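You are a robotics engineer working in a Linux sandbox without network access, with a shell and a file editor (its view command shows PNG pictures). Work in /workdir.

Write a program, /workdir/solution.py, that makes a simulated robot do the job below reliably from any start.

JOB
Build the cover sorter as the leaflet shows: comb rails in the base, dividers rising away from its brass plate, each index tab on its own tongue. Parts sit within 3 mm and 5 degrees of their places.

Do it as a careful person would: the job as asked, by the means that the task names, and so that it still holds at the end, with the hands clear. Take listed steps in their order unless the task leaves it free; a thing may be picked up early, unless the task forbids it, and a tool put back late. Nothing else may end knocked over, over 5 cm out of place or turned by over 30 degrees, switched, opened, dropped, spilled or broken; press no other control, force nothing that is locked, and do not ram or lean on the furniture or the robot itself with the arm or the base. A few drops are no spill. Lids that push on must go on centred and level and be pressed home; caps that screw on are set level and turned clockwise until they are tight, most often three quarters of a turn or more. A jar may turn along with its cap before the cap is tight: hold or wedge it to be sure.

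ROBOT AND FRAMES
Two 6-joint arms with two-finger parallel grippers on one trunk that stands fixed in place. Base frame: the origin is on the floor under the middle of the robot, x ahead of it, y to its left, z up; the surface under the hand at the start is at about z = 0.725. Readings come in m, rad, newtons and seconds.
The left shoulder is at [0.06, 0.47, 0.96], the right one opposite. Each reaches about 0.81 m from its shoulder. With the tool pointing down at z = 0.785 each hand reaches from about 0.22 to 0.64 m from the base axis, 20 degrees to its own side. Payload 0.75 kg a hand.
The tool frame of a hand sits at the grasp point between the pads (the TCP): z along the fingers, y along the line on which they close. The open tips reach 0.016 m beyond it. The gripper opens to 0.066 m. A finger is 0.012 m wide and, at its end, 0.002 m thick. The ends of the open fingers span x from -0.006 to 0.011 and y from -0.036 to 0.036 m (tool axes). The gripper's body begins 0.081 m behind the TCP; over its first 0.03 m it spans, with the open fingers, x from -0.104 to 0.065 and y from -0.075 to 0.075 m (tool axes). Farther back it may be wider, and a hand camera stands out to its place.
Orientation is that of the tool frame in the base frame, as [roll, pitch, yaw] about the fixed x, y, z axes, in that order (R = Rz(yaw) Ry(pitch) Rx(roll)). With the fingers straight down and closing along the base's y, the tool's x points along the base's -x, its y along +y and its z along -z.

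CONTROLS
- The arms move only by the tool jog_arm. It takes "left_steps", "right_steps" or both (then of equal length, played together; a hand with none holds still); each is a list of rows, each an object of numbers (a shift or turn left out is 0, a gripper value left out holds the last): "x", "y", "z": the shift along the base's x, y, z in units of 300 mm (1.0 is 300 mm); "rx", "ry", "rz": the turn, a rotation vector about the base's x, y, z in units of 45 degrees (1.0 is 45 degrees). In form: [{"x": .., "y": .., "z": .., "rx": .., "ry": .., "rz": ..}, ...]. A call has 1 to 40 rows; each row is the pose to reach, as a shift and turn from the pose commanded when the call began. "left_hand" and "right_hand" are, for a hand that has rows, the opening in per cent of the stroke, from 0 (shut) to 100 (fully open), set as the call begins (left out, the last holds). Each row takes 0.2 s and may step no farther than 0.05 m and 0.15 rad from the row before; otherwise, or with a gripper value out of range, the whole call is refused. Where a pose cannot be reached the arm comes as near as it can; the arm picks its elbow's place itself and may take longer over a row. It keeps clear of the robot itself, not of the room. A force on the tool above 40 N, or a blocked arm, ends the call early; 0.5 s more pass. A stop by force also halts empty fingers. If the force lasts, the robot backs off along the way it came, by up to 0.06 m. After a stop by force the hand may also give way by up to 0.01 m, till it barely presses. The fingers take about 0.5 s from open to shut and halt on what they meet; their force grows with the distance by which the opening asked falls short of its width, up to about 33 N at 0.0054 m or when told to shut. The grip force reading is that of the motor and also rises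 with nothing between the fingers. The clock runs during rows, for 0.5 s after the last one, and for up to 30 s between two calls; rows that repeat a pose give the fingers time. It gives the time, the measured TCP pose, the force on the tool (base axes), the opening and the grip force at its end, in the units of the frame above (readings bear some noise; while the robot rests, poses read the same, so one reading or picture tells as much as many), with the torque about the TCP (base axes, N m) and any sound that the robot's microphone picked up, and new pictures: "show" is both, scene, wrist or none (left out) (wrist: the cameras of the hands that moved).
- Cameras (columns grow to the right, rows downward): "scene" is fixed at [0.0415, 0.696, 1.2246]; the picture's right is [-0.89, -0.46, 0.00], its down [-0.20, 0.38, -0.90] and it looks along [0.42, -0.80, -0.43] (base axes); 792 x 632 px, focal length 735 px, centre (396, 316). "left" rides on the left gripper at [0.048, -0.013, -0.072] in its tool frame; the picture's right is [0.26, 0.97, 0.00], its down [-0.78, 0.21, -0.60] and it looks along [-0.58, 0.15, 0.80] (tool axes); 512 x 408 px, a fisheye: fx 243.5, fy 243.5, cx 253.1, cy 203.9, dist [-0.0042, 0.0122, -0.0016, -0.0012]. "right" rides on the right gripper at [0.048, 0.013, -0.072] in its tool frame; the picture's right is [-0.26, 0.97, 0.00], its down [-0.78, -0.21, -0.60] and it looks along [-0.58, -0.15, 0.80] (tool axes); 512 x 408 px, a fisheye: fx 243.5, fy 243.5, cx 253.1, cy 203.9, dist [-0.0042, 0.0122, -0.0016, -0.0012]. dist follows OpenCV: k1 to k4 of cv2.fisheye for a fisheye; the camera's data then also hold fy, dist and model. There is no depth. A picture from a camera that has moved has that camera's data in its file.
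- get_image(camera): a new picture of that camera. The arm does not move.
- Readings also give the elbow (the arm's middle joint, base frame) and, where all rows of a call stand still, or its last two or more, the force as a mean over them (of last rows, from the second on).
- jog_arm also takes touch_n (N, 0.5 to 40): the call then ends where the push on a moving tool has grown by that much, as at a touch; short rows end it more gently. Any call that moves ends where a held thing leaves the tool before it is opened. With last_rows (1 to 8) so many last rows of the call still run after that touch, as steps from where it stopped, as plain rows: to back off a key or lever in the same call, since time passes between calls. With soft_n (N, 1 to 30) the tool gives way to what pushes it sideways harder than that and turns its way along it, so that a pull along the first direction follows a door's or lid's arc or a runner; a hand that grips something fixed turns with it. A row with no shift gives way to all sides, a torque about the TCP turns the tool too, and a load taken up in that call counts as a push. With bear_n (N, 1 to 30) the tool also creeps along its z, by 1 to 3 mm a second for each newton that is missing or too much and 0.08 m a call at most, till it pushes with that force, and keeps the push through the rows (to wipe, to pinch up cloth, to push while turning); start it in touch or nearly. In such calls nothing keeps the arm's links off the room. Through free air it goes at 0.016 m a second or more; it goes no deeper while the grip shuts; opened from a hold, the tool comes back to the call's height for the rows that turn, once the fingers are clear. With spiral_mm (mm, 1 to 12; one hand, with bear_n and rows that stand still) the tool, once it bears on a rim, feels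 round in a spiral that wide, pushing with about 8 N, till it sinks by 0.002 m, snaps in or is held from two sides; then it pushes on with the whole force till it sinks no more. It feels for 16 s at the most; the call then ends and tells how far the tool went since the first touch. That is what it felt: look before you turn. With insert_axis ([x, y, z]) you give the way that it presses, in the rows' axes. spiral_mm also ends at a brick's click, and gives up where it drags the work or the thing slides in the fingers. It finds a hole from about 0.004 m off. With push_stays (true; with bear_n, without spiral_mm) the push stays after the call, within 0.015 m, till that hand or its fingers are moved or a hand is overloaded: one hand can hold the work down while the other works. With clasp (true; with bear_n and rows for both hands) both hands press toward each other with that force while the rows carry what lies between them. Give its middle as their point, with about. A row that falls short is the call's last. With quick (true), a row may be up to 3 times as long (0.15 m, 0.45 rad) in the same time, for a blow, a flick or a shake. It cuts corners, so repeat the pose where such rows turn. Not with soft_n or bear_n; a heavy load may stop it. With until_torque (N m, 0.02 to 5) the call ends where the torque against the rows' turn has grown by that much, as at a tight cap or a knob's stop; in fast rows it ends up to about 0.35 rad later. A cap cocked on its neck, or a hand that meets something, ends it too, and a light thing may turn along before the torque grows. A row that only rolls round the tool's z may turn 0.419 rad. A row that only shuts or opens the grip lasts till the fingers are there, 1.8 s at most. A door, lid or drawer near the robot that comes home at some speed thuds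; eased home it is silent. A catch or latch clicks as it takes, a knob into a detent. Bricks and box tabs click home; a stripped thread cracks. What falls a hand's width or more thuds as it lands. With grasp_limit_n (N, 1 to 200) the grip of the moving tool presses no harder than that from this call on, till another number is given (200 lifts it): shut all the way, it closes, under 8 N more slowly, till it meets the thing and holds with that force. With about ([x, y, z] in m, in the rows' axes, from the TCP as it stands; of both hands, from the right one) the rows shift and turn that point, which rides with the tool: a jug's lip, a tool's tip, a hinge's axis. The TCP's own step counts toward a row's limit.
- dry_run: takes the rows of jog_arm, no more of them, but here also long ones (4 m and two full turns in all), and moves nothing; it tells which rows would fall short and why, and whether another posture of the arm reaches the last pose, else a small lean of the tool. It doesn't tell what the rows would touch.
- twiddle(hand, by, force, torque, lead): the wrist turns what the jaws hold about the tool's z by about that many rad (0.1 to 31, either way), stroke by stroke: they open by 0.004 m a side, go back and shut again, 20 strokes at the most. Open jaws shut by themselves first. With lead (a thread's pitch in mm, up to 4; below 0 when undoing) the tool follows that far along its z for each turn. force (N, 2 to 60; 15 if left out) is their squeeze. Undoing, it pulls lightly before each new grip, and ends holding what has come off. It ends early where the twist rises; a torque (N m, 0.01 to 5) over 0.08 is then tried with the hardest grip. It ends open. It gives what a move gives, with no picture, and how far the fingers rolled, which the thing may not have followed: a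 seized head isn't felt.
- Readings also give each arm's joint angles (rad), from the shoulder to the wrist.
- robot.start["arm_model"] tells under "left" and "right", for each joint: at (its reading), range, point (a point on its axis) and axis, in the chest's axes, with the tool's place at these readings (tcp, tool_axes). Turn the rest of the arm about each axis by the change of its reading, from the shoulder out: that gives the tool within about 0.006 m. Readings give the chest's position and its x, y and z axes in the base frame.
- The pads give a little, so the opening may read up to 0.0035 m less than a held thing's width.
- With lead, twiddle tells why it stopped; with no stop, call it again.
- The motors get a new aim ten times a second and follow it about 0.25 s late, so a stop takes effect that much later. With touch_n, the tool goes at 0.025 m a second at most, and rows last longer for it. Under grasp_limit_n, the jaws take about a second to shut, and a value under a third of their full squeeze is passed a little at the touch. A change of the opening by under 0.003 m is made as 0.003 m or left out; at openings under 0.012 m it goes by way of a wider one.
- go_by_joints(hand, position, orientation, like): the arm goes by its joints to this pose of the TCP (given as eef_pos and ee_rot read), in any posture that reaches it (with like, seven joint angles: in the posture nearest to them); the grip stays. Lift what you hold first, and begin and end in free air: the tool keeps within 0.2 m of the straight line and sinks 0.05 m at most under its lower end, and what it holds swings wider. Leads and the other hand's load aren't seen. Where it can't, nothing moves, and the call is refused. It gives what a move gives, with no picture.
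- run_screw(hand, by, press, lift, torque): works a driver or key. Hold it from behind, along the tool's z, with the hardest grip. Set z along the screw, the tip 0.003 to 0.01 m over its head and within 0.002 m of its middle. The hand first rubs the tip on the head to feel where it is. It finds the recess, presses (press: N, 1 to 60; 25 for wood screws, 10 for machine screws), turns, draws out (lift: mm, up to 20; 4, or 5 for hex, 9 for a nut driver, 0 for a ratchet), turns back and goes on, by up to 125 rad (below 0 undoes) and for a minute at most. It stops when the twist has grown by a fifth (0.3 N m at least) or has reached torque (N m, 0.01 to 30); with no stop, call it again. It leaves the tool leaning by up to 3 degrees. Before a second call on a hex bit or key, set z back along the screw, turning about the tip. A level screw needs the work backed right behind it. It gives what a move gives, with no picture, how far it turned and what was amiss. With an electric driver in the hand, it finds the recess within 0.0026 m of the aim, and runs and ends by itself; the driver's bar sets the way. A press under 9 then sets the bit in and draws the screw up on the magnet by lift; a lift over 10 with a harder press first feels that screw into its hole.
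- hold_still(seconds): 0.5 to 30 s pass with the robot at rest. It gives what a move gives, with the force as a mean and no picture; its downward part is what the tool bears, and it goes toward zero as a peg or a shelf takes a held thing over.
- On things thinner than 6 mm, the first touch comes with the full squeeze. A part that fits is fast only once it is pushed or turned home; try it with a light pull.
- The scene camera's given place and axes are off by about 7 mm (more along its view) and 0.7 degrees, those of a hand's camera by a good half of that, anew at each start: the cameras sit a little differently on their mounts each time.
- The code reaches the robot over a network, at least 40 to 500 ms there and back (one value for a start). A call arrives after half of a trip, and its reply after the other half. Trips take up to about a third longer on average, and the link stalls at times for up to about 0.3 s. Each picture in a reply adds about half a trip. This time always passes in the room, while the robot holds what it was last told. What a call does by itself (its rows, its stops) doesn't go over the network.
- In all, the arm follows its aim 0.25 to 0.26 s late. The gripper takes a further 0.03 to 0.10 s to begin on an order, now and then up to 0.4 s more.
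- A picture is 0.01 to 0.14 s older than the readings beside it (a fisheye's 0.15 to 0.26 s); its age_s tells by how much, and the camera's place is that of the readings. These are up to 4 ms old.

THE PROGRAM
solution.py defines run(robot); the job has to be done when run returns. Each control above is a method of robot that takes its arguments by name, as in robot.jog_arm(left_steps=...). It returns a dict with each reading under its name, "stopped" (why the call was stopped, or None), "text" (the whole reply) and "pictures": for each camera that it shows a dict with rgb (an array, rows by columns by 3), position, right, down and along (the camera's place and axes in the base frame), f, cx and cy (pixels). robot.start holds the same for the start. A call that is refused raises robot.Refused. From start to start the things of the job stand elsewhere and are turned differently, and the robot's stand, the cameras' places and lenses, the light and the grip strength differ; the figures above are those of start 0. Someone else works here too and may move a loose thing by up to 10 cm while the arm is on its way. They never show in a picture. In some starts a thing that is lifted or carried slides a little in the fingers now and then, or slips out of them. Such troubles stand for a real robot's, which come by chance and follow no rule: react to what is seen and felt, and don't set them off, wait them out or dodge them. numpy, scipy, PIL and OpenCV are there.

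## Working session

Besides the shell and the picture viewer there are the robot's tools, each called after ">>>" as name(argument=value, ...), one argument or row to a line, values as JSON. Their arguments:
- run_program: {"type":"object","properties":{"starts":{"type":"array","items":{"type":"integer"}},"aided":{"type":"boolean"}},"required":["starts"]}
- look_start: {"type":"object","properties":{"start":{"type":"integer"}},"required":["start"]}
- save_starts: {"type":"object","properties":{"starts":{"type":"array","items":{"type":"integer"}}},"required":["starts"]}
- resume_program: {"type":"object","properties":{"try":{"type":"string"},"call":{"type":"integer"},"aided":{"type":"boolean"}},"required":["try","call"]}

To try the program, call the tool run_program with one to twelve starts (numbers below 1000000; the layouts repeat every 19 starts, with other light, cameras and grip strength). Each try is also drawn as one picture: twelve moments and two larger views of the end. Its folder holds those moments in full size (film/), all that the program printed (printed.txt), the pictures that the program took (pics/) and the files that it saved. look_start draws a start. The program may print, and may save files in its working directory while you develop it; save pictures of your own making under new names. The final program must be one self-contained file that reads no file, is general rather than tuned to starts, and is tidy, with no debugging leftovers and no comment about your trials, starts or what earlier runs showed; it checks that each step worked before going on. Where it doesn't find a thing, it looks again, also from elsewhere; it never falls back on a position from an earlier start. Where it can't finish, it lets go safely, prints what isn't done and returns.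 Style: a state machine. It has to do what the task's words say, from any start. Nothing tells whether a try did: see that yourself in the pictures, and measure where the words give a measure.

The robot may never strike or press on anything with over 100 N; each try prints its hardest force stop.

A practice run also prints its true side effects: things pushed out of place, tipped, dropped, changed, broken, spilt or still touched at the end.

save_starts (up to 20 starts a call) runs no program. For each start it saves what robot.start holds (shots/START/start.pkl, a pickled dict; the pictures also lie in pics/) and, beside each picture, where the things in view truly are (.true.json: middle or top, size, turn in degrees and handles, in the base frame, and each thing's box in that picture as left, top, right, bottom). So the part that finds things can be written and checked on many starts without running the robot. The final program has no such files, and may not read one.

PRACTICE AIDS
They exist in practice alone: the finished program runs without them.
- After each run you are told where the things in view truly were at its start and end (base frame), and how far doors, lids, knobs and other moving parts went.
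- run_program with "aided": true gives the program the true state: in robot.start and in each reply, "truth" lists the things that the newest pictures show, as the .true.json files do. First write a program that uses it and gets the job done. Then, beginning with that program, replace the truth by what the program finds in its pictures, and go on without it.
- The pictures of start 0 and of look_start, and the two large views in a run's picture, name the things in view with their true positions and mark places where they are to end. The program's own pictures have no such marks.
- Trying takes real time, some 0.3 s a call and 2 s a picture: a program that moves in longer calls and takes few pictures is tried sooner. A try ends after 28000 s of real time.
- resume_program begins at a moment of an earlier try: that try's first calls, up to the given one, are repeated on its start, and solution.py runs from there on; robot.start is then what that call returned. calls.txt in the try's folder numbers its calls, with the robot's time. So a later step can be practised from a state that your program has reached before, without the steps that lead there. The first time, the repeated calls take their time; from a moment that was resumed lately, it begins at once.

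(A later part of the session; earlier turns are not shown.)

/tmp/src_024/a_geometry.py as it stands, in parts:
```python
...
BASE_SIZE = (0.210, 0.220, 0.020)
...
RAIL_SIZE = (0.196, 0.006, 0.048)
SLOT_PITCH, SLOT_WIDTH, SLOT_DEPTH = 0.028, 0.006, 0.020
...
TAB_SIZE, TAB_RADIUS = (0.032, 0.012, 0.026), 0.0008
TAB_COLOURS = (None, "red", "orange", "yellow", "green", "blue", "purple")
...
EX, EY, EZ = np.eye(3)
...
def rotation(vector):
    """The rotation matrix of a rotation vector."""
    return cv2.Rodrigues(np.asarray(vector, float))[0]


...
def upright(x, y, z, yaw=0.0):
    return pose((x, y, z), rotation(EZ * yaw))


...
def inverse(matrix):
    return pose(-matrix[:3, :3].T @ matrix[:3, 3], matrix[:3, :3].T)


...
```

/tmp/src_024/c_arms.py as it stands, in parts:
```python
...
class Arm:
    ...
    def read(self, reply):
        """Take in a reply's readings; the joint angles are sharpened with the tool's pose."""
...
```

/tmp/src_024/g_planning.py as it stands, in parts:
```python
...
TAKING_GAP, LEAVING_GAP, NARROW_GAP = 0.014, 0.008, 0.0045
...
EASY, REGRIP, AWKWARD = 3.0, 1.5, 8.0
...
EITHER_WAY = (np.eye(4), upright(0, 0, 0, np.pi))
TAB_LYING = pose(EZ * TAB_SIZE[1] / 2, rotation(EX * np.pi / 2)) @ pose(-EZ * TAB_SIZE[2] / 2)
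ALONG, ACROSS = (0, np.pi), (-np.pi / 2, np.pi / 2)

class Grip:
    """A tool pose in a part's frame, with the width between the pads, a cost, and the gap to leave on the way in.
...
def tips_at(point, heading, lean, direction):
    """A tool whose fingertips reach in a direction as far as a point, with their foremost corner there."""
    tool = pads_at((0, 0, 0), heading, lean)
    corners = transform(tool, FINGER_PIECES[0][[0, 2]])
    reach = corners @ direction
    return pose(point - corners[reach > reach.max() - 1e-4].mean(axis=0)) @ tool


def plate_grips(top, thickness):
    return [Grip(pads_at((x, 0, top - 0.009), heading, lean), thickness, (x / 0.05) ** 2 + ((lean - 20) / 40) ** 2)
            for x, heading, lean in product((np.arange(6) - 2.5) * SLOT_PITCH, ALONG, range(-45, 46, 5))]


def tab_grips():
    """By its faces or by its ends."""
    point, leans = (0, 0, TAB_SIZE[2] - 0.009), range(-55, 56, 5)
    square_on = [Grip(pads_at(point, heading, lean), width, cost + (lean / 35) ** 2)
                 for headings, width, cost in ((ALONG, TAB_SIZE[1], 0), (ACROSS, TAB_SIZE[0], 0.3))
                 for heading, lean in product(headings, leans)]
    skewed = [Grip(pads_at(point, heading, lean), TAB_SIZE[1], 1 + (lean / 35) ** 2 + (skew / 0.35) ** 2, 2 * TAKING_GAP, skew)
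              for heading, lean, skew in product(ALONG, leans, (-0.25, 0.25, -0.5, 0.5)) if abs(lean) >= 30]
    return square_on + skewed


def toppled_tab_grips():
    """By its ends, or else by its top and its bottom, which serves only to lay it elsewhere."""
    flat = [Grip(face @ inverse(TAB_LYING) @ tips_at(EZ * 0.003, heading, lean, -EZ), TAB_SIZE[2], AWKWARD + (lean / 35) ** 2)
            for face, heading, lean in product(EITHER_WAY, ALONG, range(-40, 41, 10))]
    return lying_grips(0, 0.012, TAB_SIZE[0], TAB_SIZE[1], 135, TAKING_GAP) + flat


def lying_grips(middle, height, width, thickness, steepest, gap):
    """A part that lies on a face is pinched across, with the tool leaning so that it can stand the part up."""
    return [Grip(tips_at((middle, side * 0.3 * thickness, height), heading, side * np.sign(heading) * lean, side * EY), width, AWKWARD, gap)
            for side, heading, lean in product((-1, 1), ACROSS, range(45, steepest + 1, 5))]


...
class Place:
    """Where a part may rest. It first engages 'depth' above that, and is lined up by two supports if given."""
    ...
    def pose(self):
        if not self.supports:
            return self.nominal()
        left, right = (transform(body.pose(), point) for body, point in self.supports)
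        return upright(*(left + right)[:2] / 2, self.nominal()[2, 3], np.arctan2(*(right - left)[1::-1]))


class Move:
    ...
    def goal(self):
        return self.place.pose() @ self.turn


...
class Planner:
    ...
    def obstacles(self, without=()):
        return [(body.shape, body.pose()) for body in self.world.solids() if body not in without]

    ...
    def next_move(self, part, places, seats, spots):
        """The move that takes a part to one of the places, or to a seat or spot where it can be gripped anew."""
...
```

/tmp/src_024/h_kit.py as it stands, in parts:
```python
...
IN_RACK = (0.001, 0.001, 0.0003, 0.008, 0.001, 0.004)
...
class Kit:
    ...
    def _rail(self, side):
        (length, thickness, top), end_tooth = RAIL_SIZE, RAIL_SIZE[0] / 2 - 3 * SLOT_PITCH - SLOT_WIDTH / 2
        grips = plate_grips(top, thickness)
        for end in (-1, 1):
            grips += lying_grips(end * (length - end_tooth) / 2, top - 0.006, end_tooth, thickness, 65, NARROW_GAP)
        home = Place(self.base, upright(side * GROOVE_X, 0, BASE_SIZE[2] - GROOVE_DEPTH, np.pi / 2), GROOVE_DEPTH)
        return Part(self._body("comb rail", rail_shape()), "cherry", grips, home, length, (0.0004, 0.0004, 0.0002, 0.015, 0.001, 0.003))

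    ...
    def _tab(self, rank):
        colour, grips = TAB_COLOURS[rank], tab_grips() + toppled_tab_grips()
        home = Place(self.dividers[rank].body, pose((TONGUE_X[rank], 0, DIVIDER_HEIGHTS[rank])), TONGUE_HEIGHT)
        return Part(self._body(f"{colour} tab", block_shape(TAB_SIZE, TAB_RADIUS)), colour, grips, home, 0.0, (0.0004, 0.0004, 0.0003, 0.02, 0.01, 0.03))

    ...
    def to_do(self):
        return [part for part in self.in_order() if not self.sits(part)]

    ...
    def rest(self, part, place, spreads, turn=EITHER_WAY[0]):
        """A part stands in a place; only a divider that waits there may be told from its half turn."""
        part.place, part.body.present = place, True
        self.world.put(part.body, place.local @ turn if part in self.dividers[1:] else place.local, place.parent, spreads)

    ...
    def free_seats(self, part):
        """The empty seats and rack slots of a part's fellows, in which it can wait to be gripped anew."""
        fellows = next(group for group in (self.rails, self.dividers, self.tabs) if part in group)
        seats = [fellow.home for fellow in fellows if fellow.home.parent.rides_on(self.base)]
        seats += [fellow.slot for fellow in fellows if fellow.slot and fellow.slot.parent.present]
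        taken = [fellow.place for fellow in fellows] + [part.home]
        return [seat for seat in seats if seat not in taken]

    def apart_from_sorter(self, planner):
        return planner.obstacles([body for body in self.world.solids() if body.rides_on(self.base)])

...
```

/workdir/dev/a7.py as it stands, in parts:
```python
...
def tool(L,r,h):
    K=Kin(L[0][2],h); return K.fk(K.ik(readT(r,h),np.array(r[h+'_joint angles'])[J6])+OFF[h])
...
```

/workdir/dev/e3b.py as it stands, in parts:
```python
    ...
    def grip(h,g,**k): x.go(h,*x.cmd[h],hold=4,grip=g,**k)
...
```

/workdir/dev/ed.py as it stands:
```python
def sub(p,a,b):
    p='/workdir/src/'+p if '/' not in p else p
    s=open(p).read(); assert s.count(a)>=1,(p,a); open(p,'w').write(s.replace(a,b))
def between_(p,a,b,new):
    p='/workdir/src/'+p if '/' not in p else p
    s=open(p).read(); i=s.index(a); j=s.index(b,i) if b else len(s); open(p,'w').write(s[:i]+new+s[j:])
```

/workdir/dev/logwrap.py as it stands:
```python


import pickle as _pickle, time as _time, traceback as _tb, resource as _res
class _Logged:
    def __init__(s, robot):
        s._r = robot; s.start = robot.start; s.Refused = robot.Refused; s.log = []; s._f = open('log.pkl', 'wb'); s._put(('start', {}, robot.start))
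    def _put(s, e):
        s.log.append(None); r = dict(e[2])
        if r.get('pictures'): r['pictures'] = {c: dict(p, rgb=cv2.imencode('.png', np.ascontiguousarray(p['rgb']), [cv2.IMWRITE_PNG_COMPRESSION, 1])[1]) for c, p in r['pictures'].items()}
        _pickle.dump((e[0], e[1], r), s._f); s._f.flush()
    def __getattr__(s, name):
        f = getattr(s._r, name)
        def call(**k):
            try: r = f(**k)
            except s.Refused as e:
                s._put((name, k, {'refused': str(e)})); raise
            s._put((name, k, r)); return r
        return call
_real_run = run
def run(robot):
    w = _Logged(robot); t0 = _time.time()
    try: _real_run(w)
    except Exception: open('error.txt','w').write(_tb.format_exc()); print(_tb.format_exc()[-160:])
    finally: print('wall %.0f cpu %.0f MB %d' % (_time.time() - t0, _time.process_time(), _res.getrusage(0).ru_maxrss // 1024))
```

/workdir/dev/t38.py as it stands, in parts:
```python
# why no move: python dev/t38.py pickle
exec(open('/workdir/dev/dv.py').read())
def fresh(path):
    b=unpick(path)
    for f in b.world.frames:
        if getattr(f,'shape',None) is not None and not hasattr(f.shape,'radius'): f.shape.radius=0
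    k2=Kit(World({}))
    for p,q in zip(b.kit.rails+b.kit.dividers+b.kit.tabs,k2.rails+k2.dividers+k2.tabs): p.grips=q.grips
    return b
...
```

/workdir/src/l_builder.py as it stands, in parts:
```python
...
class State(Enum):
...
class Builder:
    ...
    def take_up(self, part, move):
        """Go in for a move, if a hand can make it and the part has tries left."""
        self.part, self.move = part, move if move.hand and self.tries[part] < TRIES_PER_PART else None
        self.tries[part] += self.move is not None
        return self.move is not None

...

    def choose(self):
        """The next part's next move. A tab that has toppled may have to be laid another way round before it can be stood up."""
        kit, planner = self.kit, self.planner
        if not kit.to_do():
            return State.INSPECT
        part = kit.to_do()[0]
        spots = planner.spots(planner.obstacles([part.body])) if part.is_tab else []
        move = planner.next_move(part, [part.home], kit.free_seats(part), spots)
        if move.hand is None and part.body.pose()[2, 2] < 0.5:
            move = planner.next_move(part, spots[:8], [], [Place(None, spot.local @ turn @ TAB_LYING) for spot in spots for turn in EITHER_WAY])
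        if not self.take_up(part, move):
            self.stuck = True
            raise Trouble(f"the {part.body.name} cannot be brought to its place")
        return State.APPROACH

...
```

```bash
cd /workdir; cat > /tmp/p8.py <<'EOF'
import sys; sys.path.insert(0,'/workdir/dev')
from ed import *
sub('g_planning.py','''TAB_LYING = pose(EZ * TAB_SIZE[1] / 2, rotation(EX * np.pi / 2)) @ pose(-EZ * TAB_SIZE[2] / 2)
''','')
between_('g_planning.py','def toppled_tab_grips():','def lying_grips(','''def lying(size):
    """The pose at which a part lies on a face, with its middle over the origin."""
    return pose(EZ * size[1] / 2, rotation(EX * np.pi / 2)) @ pose(-EZ * size[2] / 2)


def flat_grips(size, middles):
    """A part that lies on a face is pinched by its top and its foot, which serves only to lay it elsewhere."""
    return [Grip(face @ inverse(lying(size)) @ tips_at((x, 0, size[1] / 5), heading, lean, -EZ), size[2], AWKWARD + (lean / 35) ** 2)
            for face, x, heading, lean in product(EITHER_WAY, middles, ALONG, range(-40, 41, 10))]


''')
sub('g_planning.py','''    return square_on + skewed
''','''    return square_on + skewed + lying_grips(0, 0.012, TAB_SIZE[0], TAB_SIZE[1], 135, TAKING_GAP) + flat_grips(TAB_SIZE, [0])
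''')
sub('g_planning.py','''    """By its faces or by its ends."""''','''    """By its faces or by its ends, and as it lies when it has toppled."""''')
sub('h_kit.py','''        colour, grips = TAB_COLOURS[rank], tab_grips() + toppled_tab_grips()
''','''        colour, grips = TAB_COLOURS[rank], tab_grips()
''')
sub('h_kit.py','''        grips = plate_grips(top, thickness)
        for end''','''        grips = plate_grips(top, thickness) + flat_grips(RAIL_SIZE, (np.arange(4) - 1.5) * SLOT_PITCH)
        for end''')
between_('l_builder.py','    def choose(self):','        if not self.take_up(part, move):','''    def choose(self):
        """The next part's next move. One that has toppled may have to be laid elsewhere before it can be stood up."""
        kit, planner = self.kit, self.planner
        if not kit.to_do():
            return State.INSPECT
        part = kit.to_do()[0]
        spots = planner.spots(planner.obstacles([part.body])) if part.is_tab else []
        move = planner.next_move(part, [part.home], kit.free_seats(part), spots)
        if move.hand is None and part.body.pose()[2, 2] < 0.5:
            move = planner.next_move(part, spots[:8] or [part.home] + kit.free_seats(part), [], kit.beds(part, spots))
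''')
sub('h_kit.py','''    def apart_from_sorter(self, planner):''','''    def beds(self, part, spots):
        """Where a part can be laid on its face: a tab at some spots, a rail on the base between the grooves."""
        if part in self.rails:
            return [Place(None, self.base.pose() @ upright(x, 0, BASE_SIZE[2], yaw) @ lying(RAIL_SIZE))
                    for x, yaw in product((0, -0.04, 0.04), ACROSS)]
        return [Place(None, spot.local @ turn @ lying(TAB_SIZE)) for spot, turn in product(spots, EITHER_WAY)]

    def apart_from_sorter(self, planner):''')
EOF
python /tmp/p8.py; cat > dev/t39.py <<'EOF'
import sys
_p=sys.argv[1:]
exec(open('/workdir/dev/t38.py').read().split("if __name__")[0])
for path in _p:
  b=fresh(path); b.tries.clear()
  for k in range(4):
    t=time.time()
    try: b.choose()
    except Trouble as e: print(path,e); break
    m=b.move; print(path[-22:],b.part.body.name,m.hand.name,'cost %.1f'%m.cost,'tool',np.round(m.grip.tool[:3,3]*1000),np.round(m.grip.tool[:3,2],2),'home',m.place is b.part.home,np.round(m.goal()[:3,3],3),np.round(m.goal()[:3,2],2),'%.1fs'%(time.time()-t))
    b.kit.rest(b.part,m.place,IN_RACK,m.turn)
    if m.place is b.part.home: break
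EOF
export OMP_NUM_THREADS=1; python dev/t39.py /tmp/b_023_start6_69_choose.pkl /tmp/b_023_start18_187_choose.pkl /tmp/b_023_start10_695_choose.pkl
```

```text
3_start6_69_choose.pkl comb rail left cost 21.9 tool [45. 14. 24.] [ 0. -1. -0.] home False [ 0.403 -0.028  0.748] [0.01 1.   0.  ] 2.8s
3_start6_69_choose.pkl comb rail left cost 9.5 tool [-92.  12.  50.] [-0.   -0.82 -0.57] home True [ 0.401 -0.132  0.737] [ 0. -0.  1.] 1.4s
/tmp/b_023_start18_187_choose.pkl the comb rail cannot be brought to its place
/tmp/b_023_start10_695_choose.pkl the divider 4 cannot be brought to its place
```

```bash
cd /workdir; ls; wc -l src/*.py; cat build.sh; ls runs | tail -20
```

```text
build.sh
cases
dev
ops
packs
pics
runs
shots
solution.py
src
start0
   244 src/a_geometry.py
   168 src/b_pictures.py
   181 src/c_arms.py
   394 src/d_world.py
   105 src/e_motion.py
   227 src/f_finding.py
   264 src/g_planning.py
   227 src/h_kit.py
   172 src/i_station.py
   242 src/j_scout.py
   123 src/k_seating.py
   299 src/l_builder.py
  2646 total
#!/bin/bash
# usage: build.sh [experiment files...]  (with logging wrapper) | build.sh final
cd /workdir
if [ "$1" = final ]; then cat src/*.py > solution.py; else cat src/*.py "$@" dev/logwrap.py > solution.py; fi
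python -c "compile(open('solution.py').read(),'solution.py','exec')"
021_start35
021_start36
021_start53
021_start56
022_start14
022_start15
022_start16
022_start44
023_start10
023_start17
023_start18
023_start29
023_start6
023_start85
024_start101
024_start113
024_start85
024_start95
024_start96
024_start97
```

```bash
cd /workdir; cat dev/judge.py
```

```text
# final truth (last sightings in an aided log) against the nominal places on the true base
exec(open('/workdir/dev/dv.py').read())
def judge(things):
    base=[t for t in things if 'base' in t['name']][0]; out=[]; worst=0
    def nominal(B):
        N={('rail',s):(transform(B,(s*GROOVE_X,0,.036))) for s in(-1,1)}
        for k in range(7):
            H=DIVIDER_HEIGHTS[k]+(TONGUE_HEIGHT if k else 0); N['divider',k]=transform(B,(0,(k-3)*SLOT_PITCH,.02+H/2))
            if k: N[TAB_COLOURS[k],k]=transform(B,(TONGUE_X[k],(k-3)*SLOT_PITCH,.02+DIVIDER_HEIGHTS[k]+.013))
        return N
    best=None
    for dy in np.radians(np.linspace(-.6,.6,13)):
        B=upright(*base['centre'][:2],TABLE_Z,np.radians(base['yaw'])+dy); rows=[]
        for (key,k),p in nominal(B).items():
            C=[t for t in things if key in t['name']]
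            if not C: rows.append((99,key,k,0)); continue
            t=min(C,key=lambda t:np.linalg.norm(t['centre']-p)); rows.append((1000*np.linalg.norm(t['centre']-p),key,k,t.get('tilt',0)))
        s=sum(min(r[0],5)**2 for r in rows)
        if best is None or s<best[0]: best=(s,rows)
    rows=best[1]
    return ('OK ' if max(r[0] for r in rows)<3 else 'BAD ')+' '.join('%s%d:%.1f/%d'%(r[1][:3],r[2],r[0],r[3]) for r in sorted(rows,reverse=True)[:3])+' maxtilt %d'%max(r[3] for r in rows)
if __name__=='__main__':
  for run in sys.argv[1:]:
    L=load(run.split('/')[-1]); T={}
    for e in L[-12:]:
        for t in e[2].get('truth') or []:
            T[(t['name'],round(t['size'][2]*100),tuple(np.round(np.array(t['centre'])*50)) if 'rail' in t['name'] else 0)]=t
    print(run,judge(list(T.values())) if T else 'no truth'); del L
```

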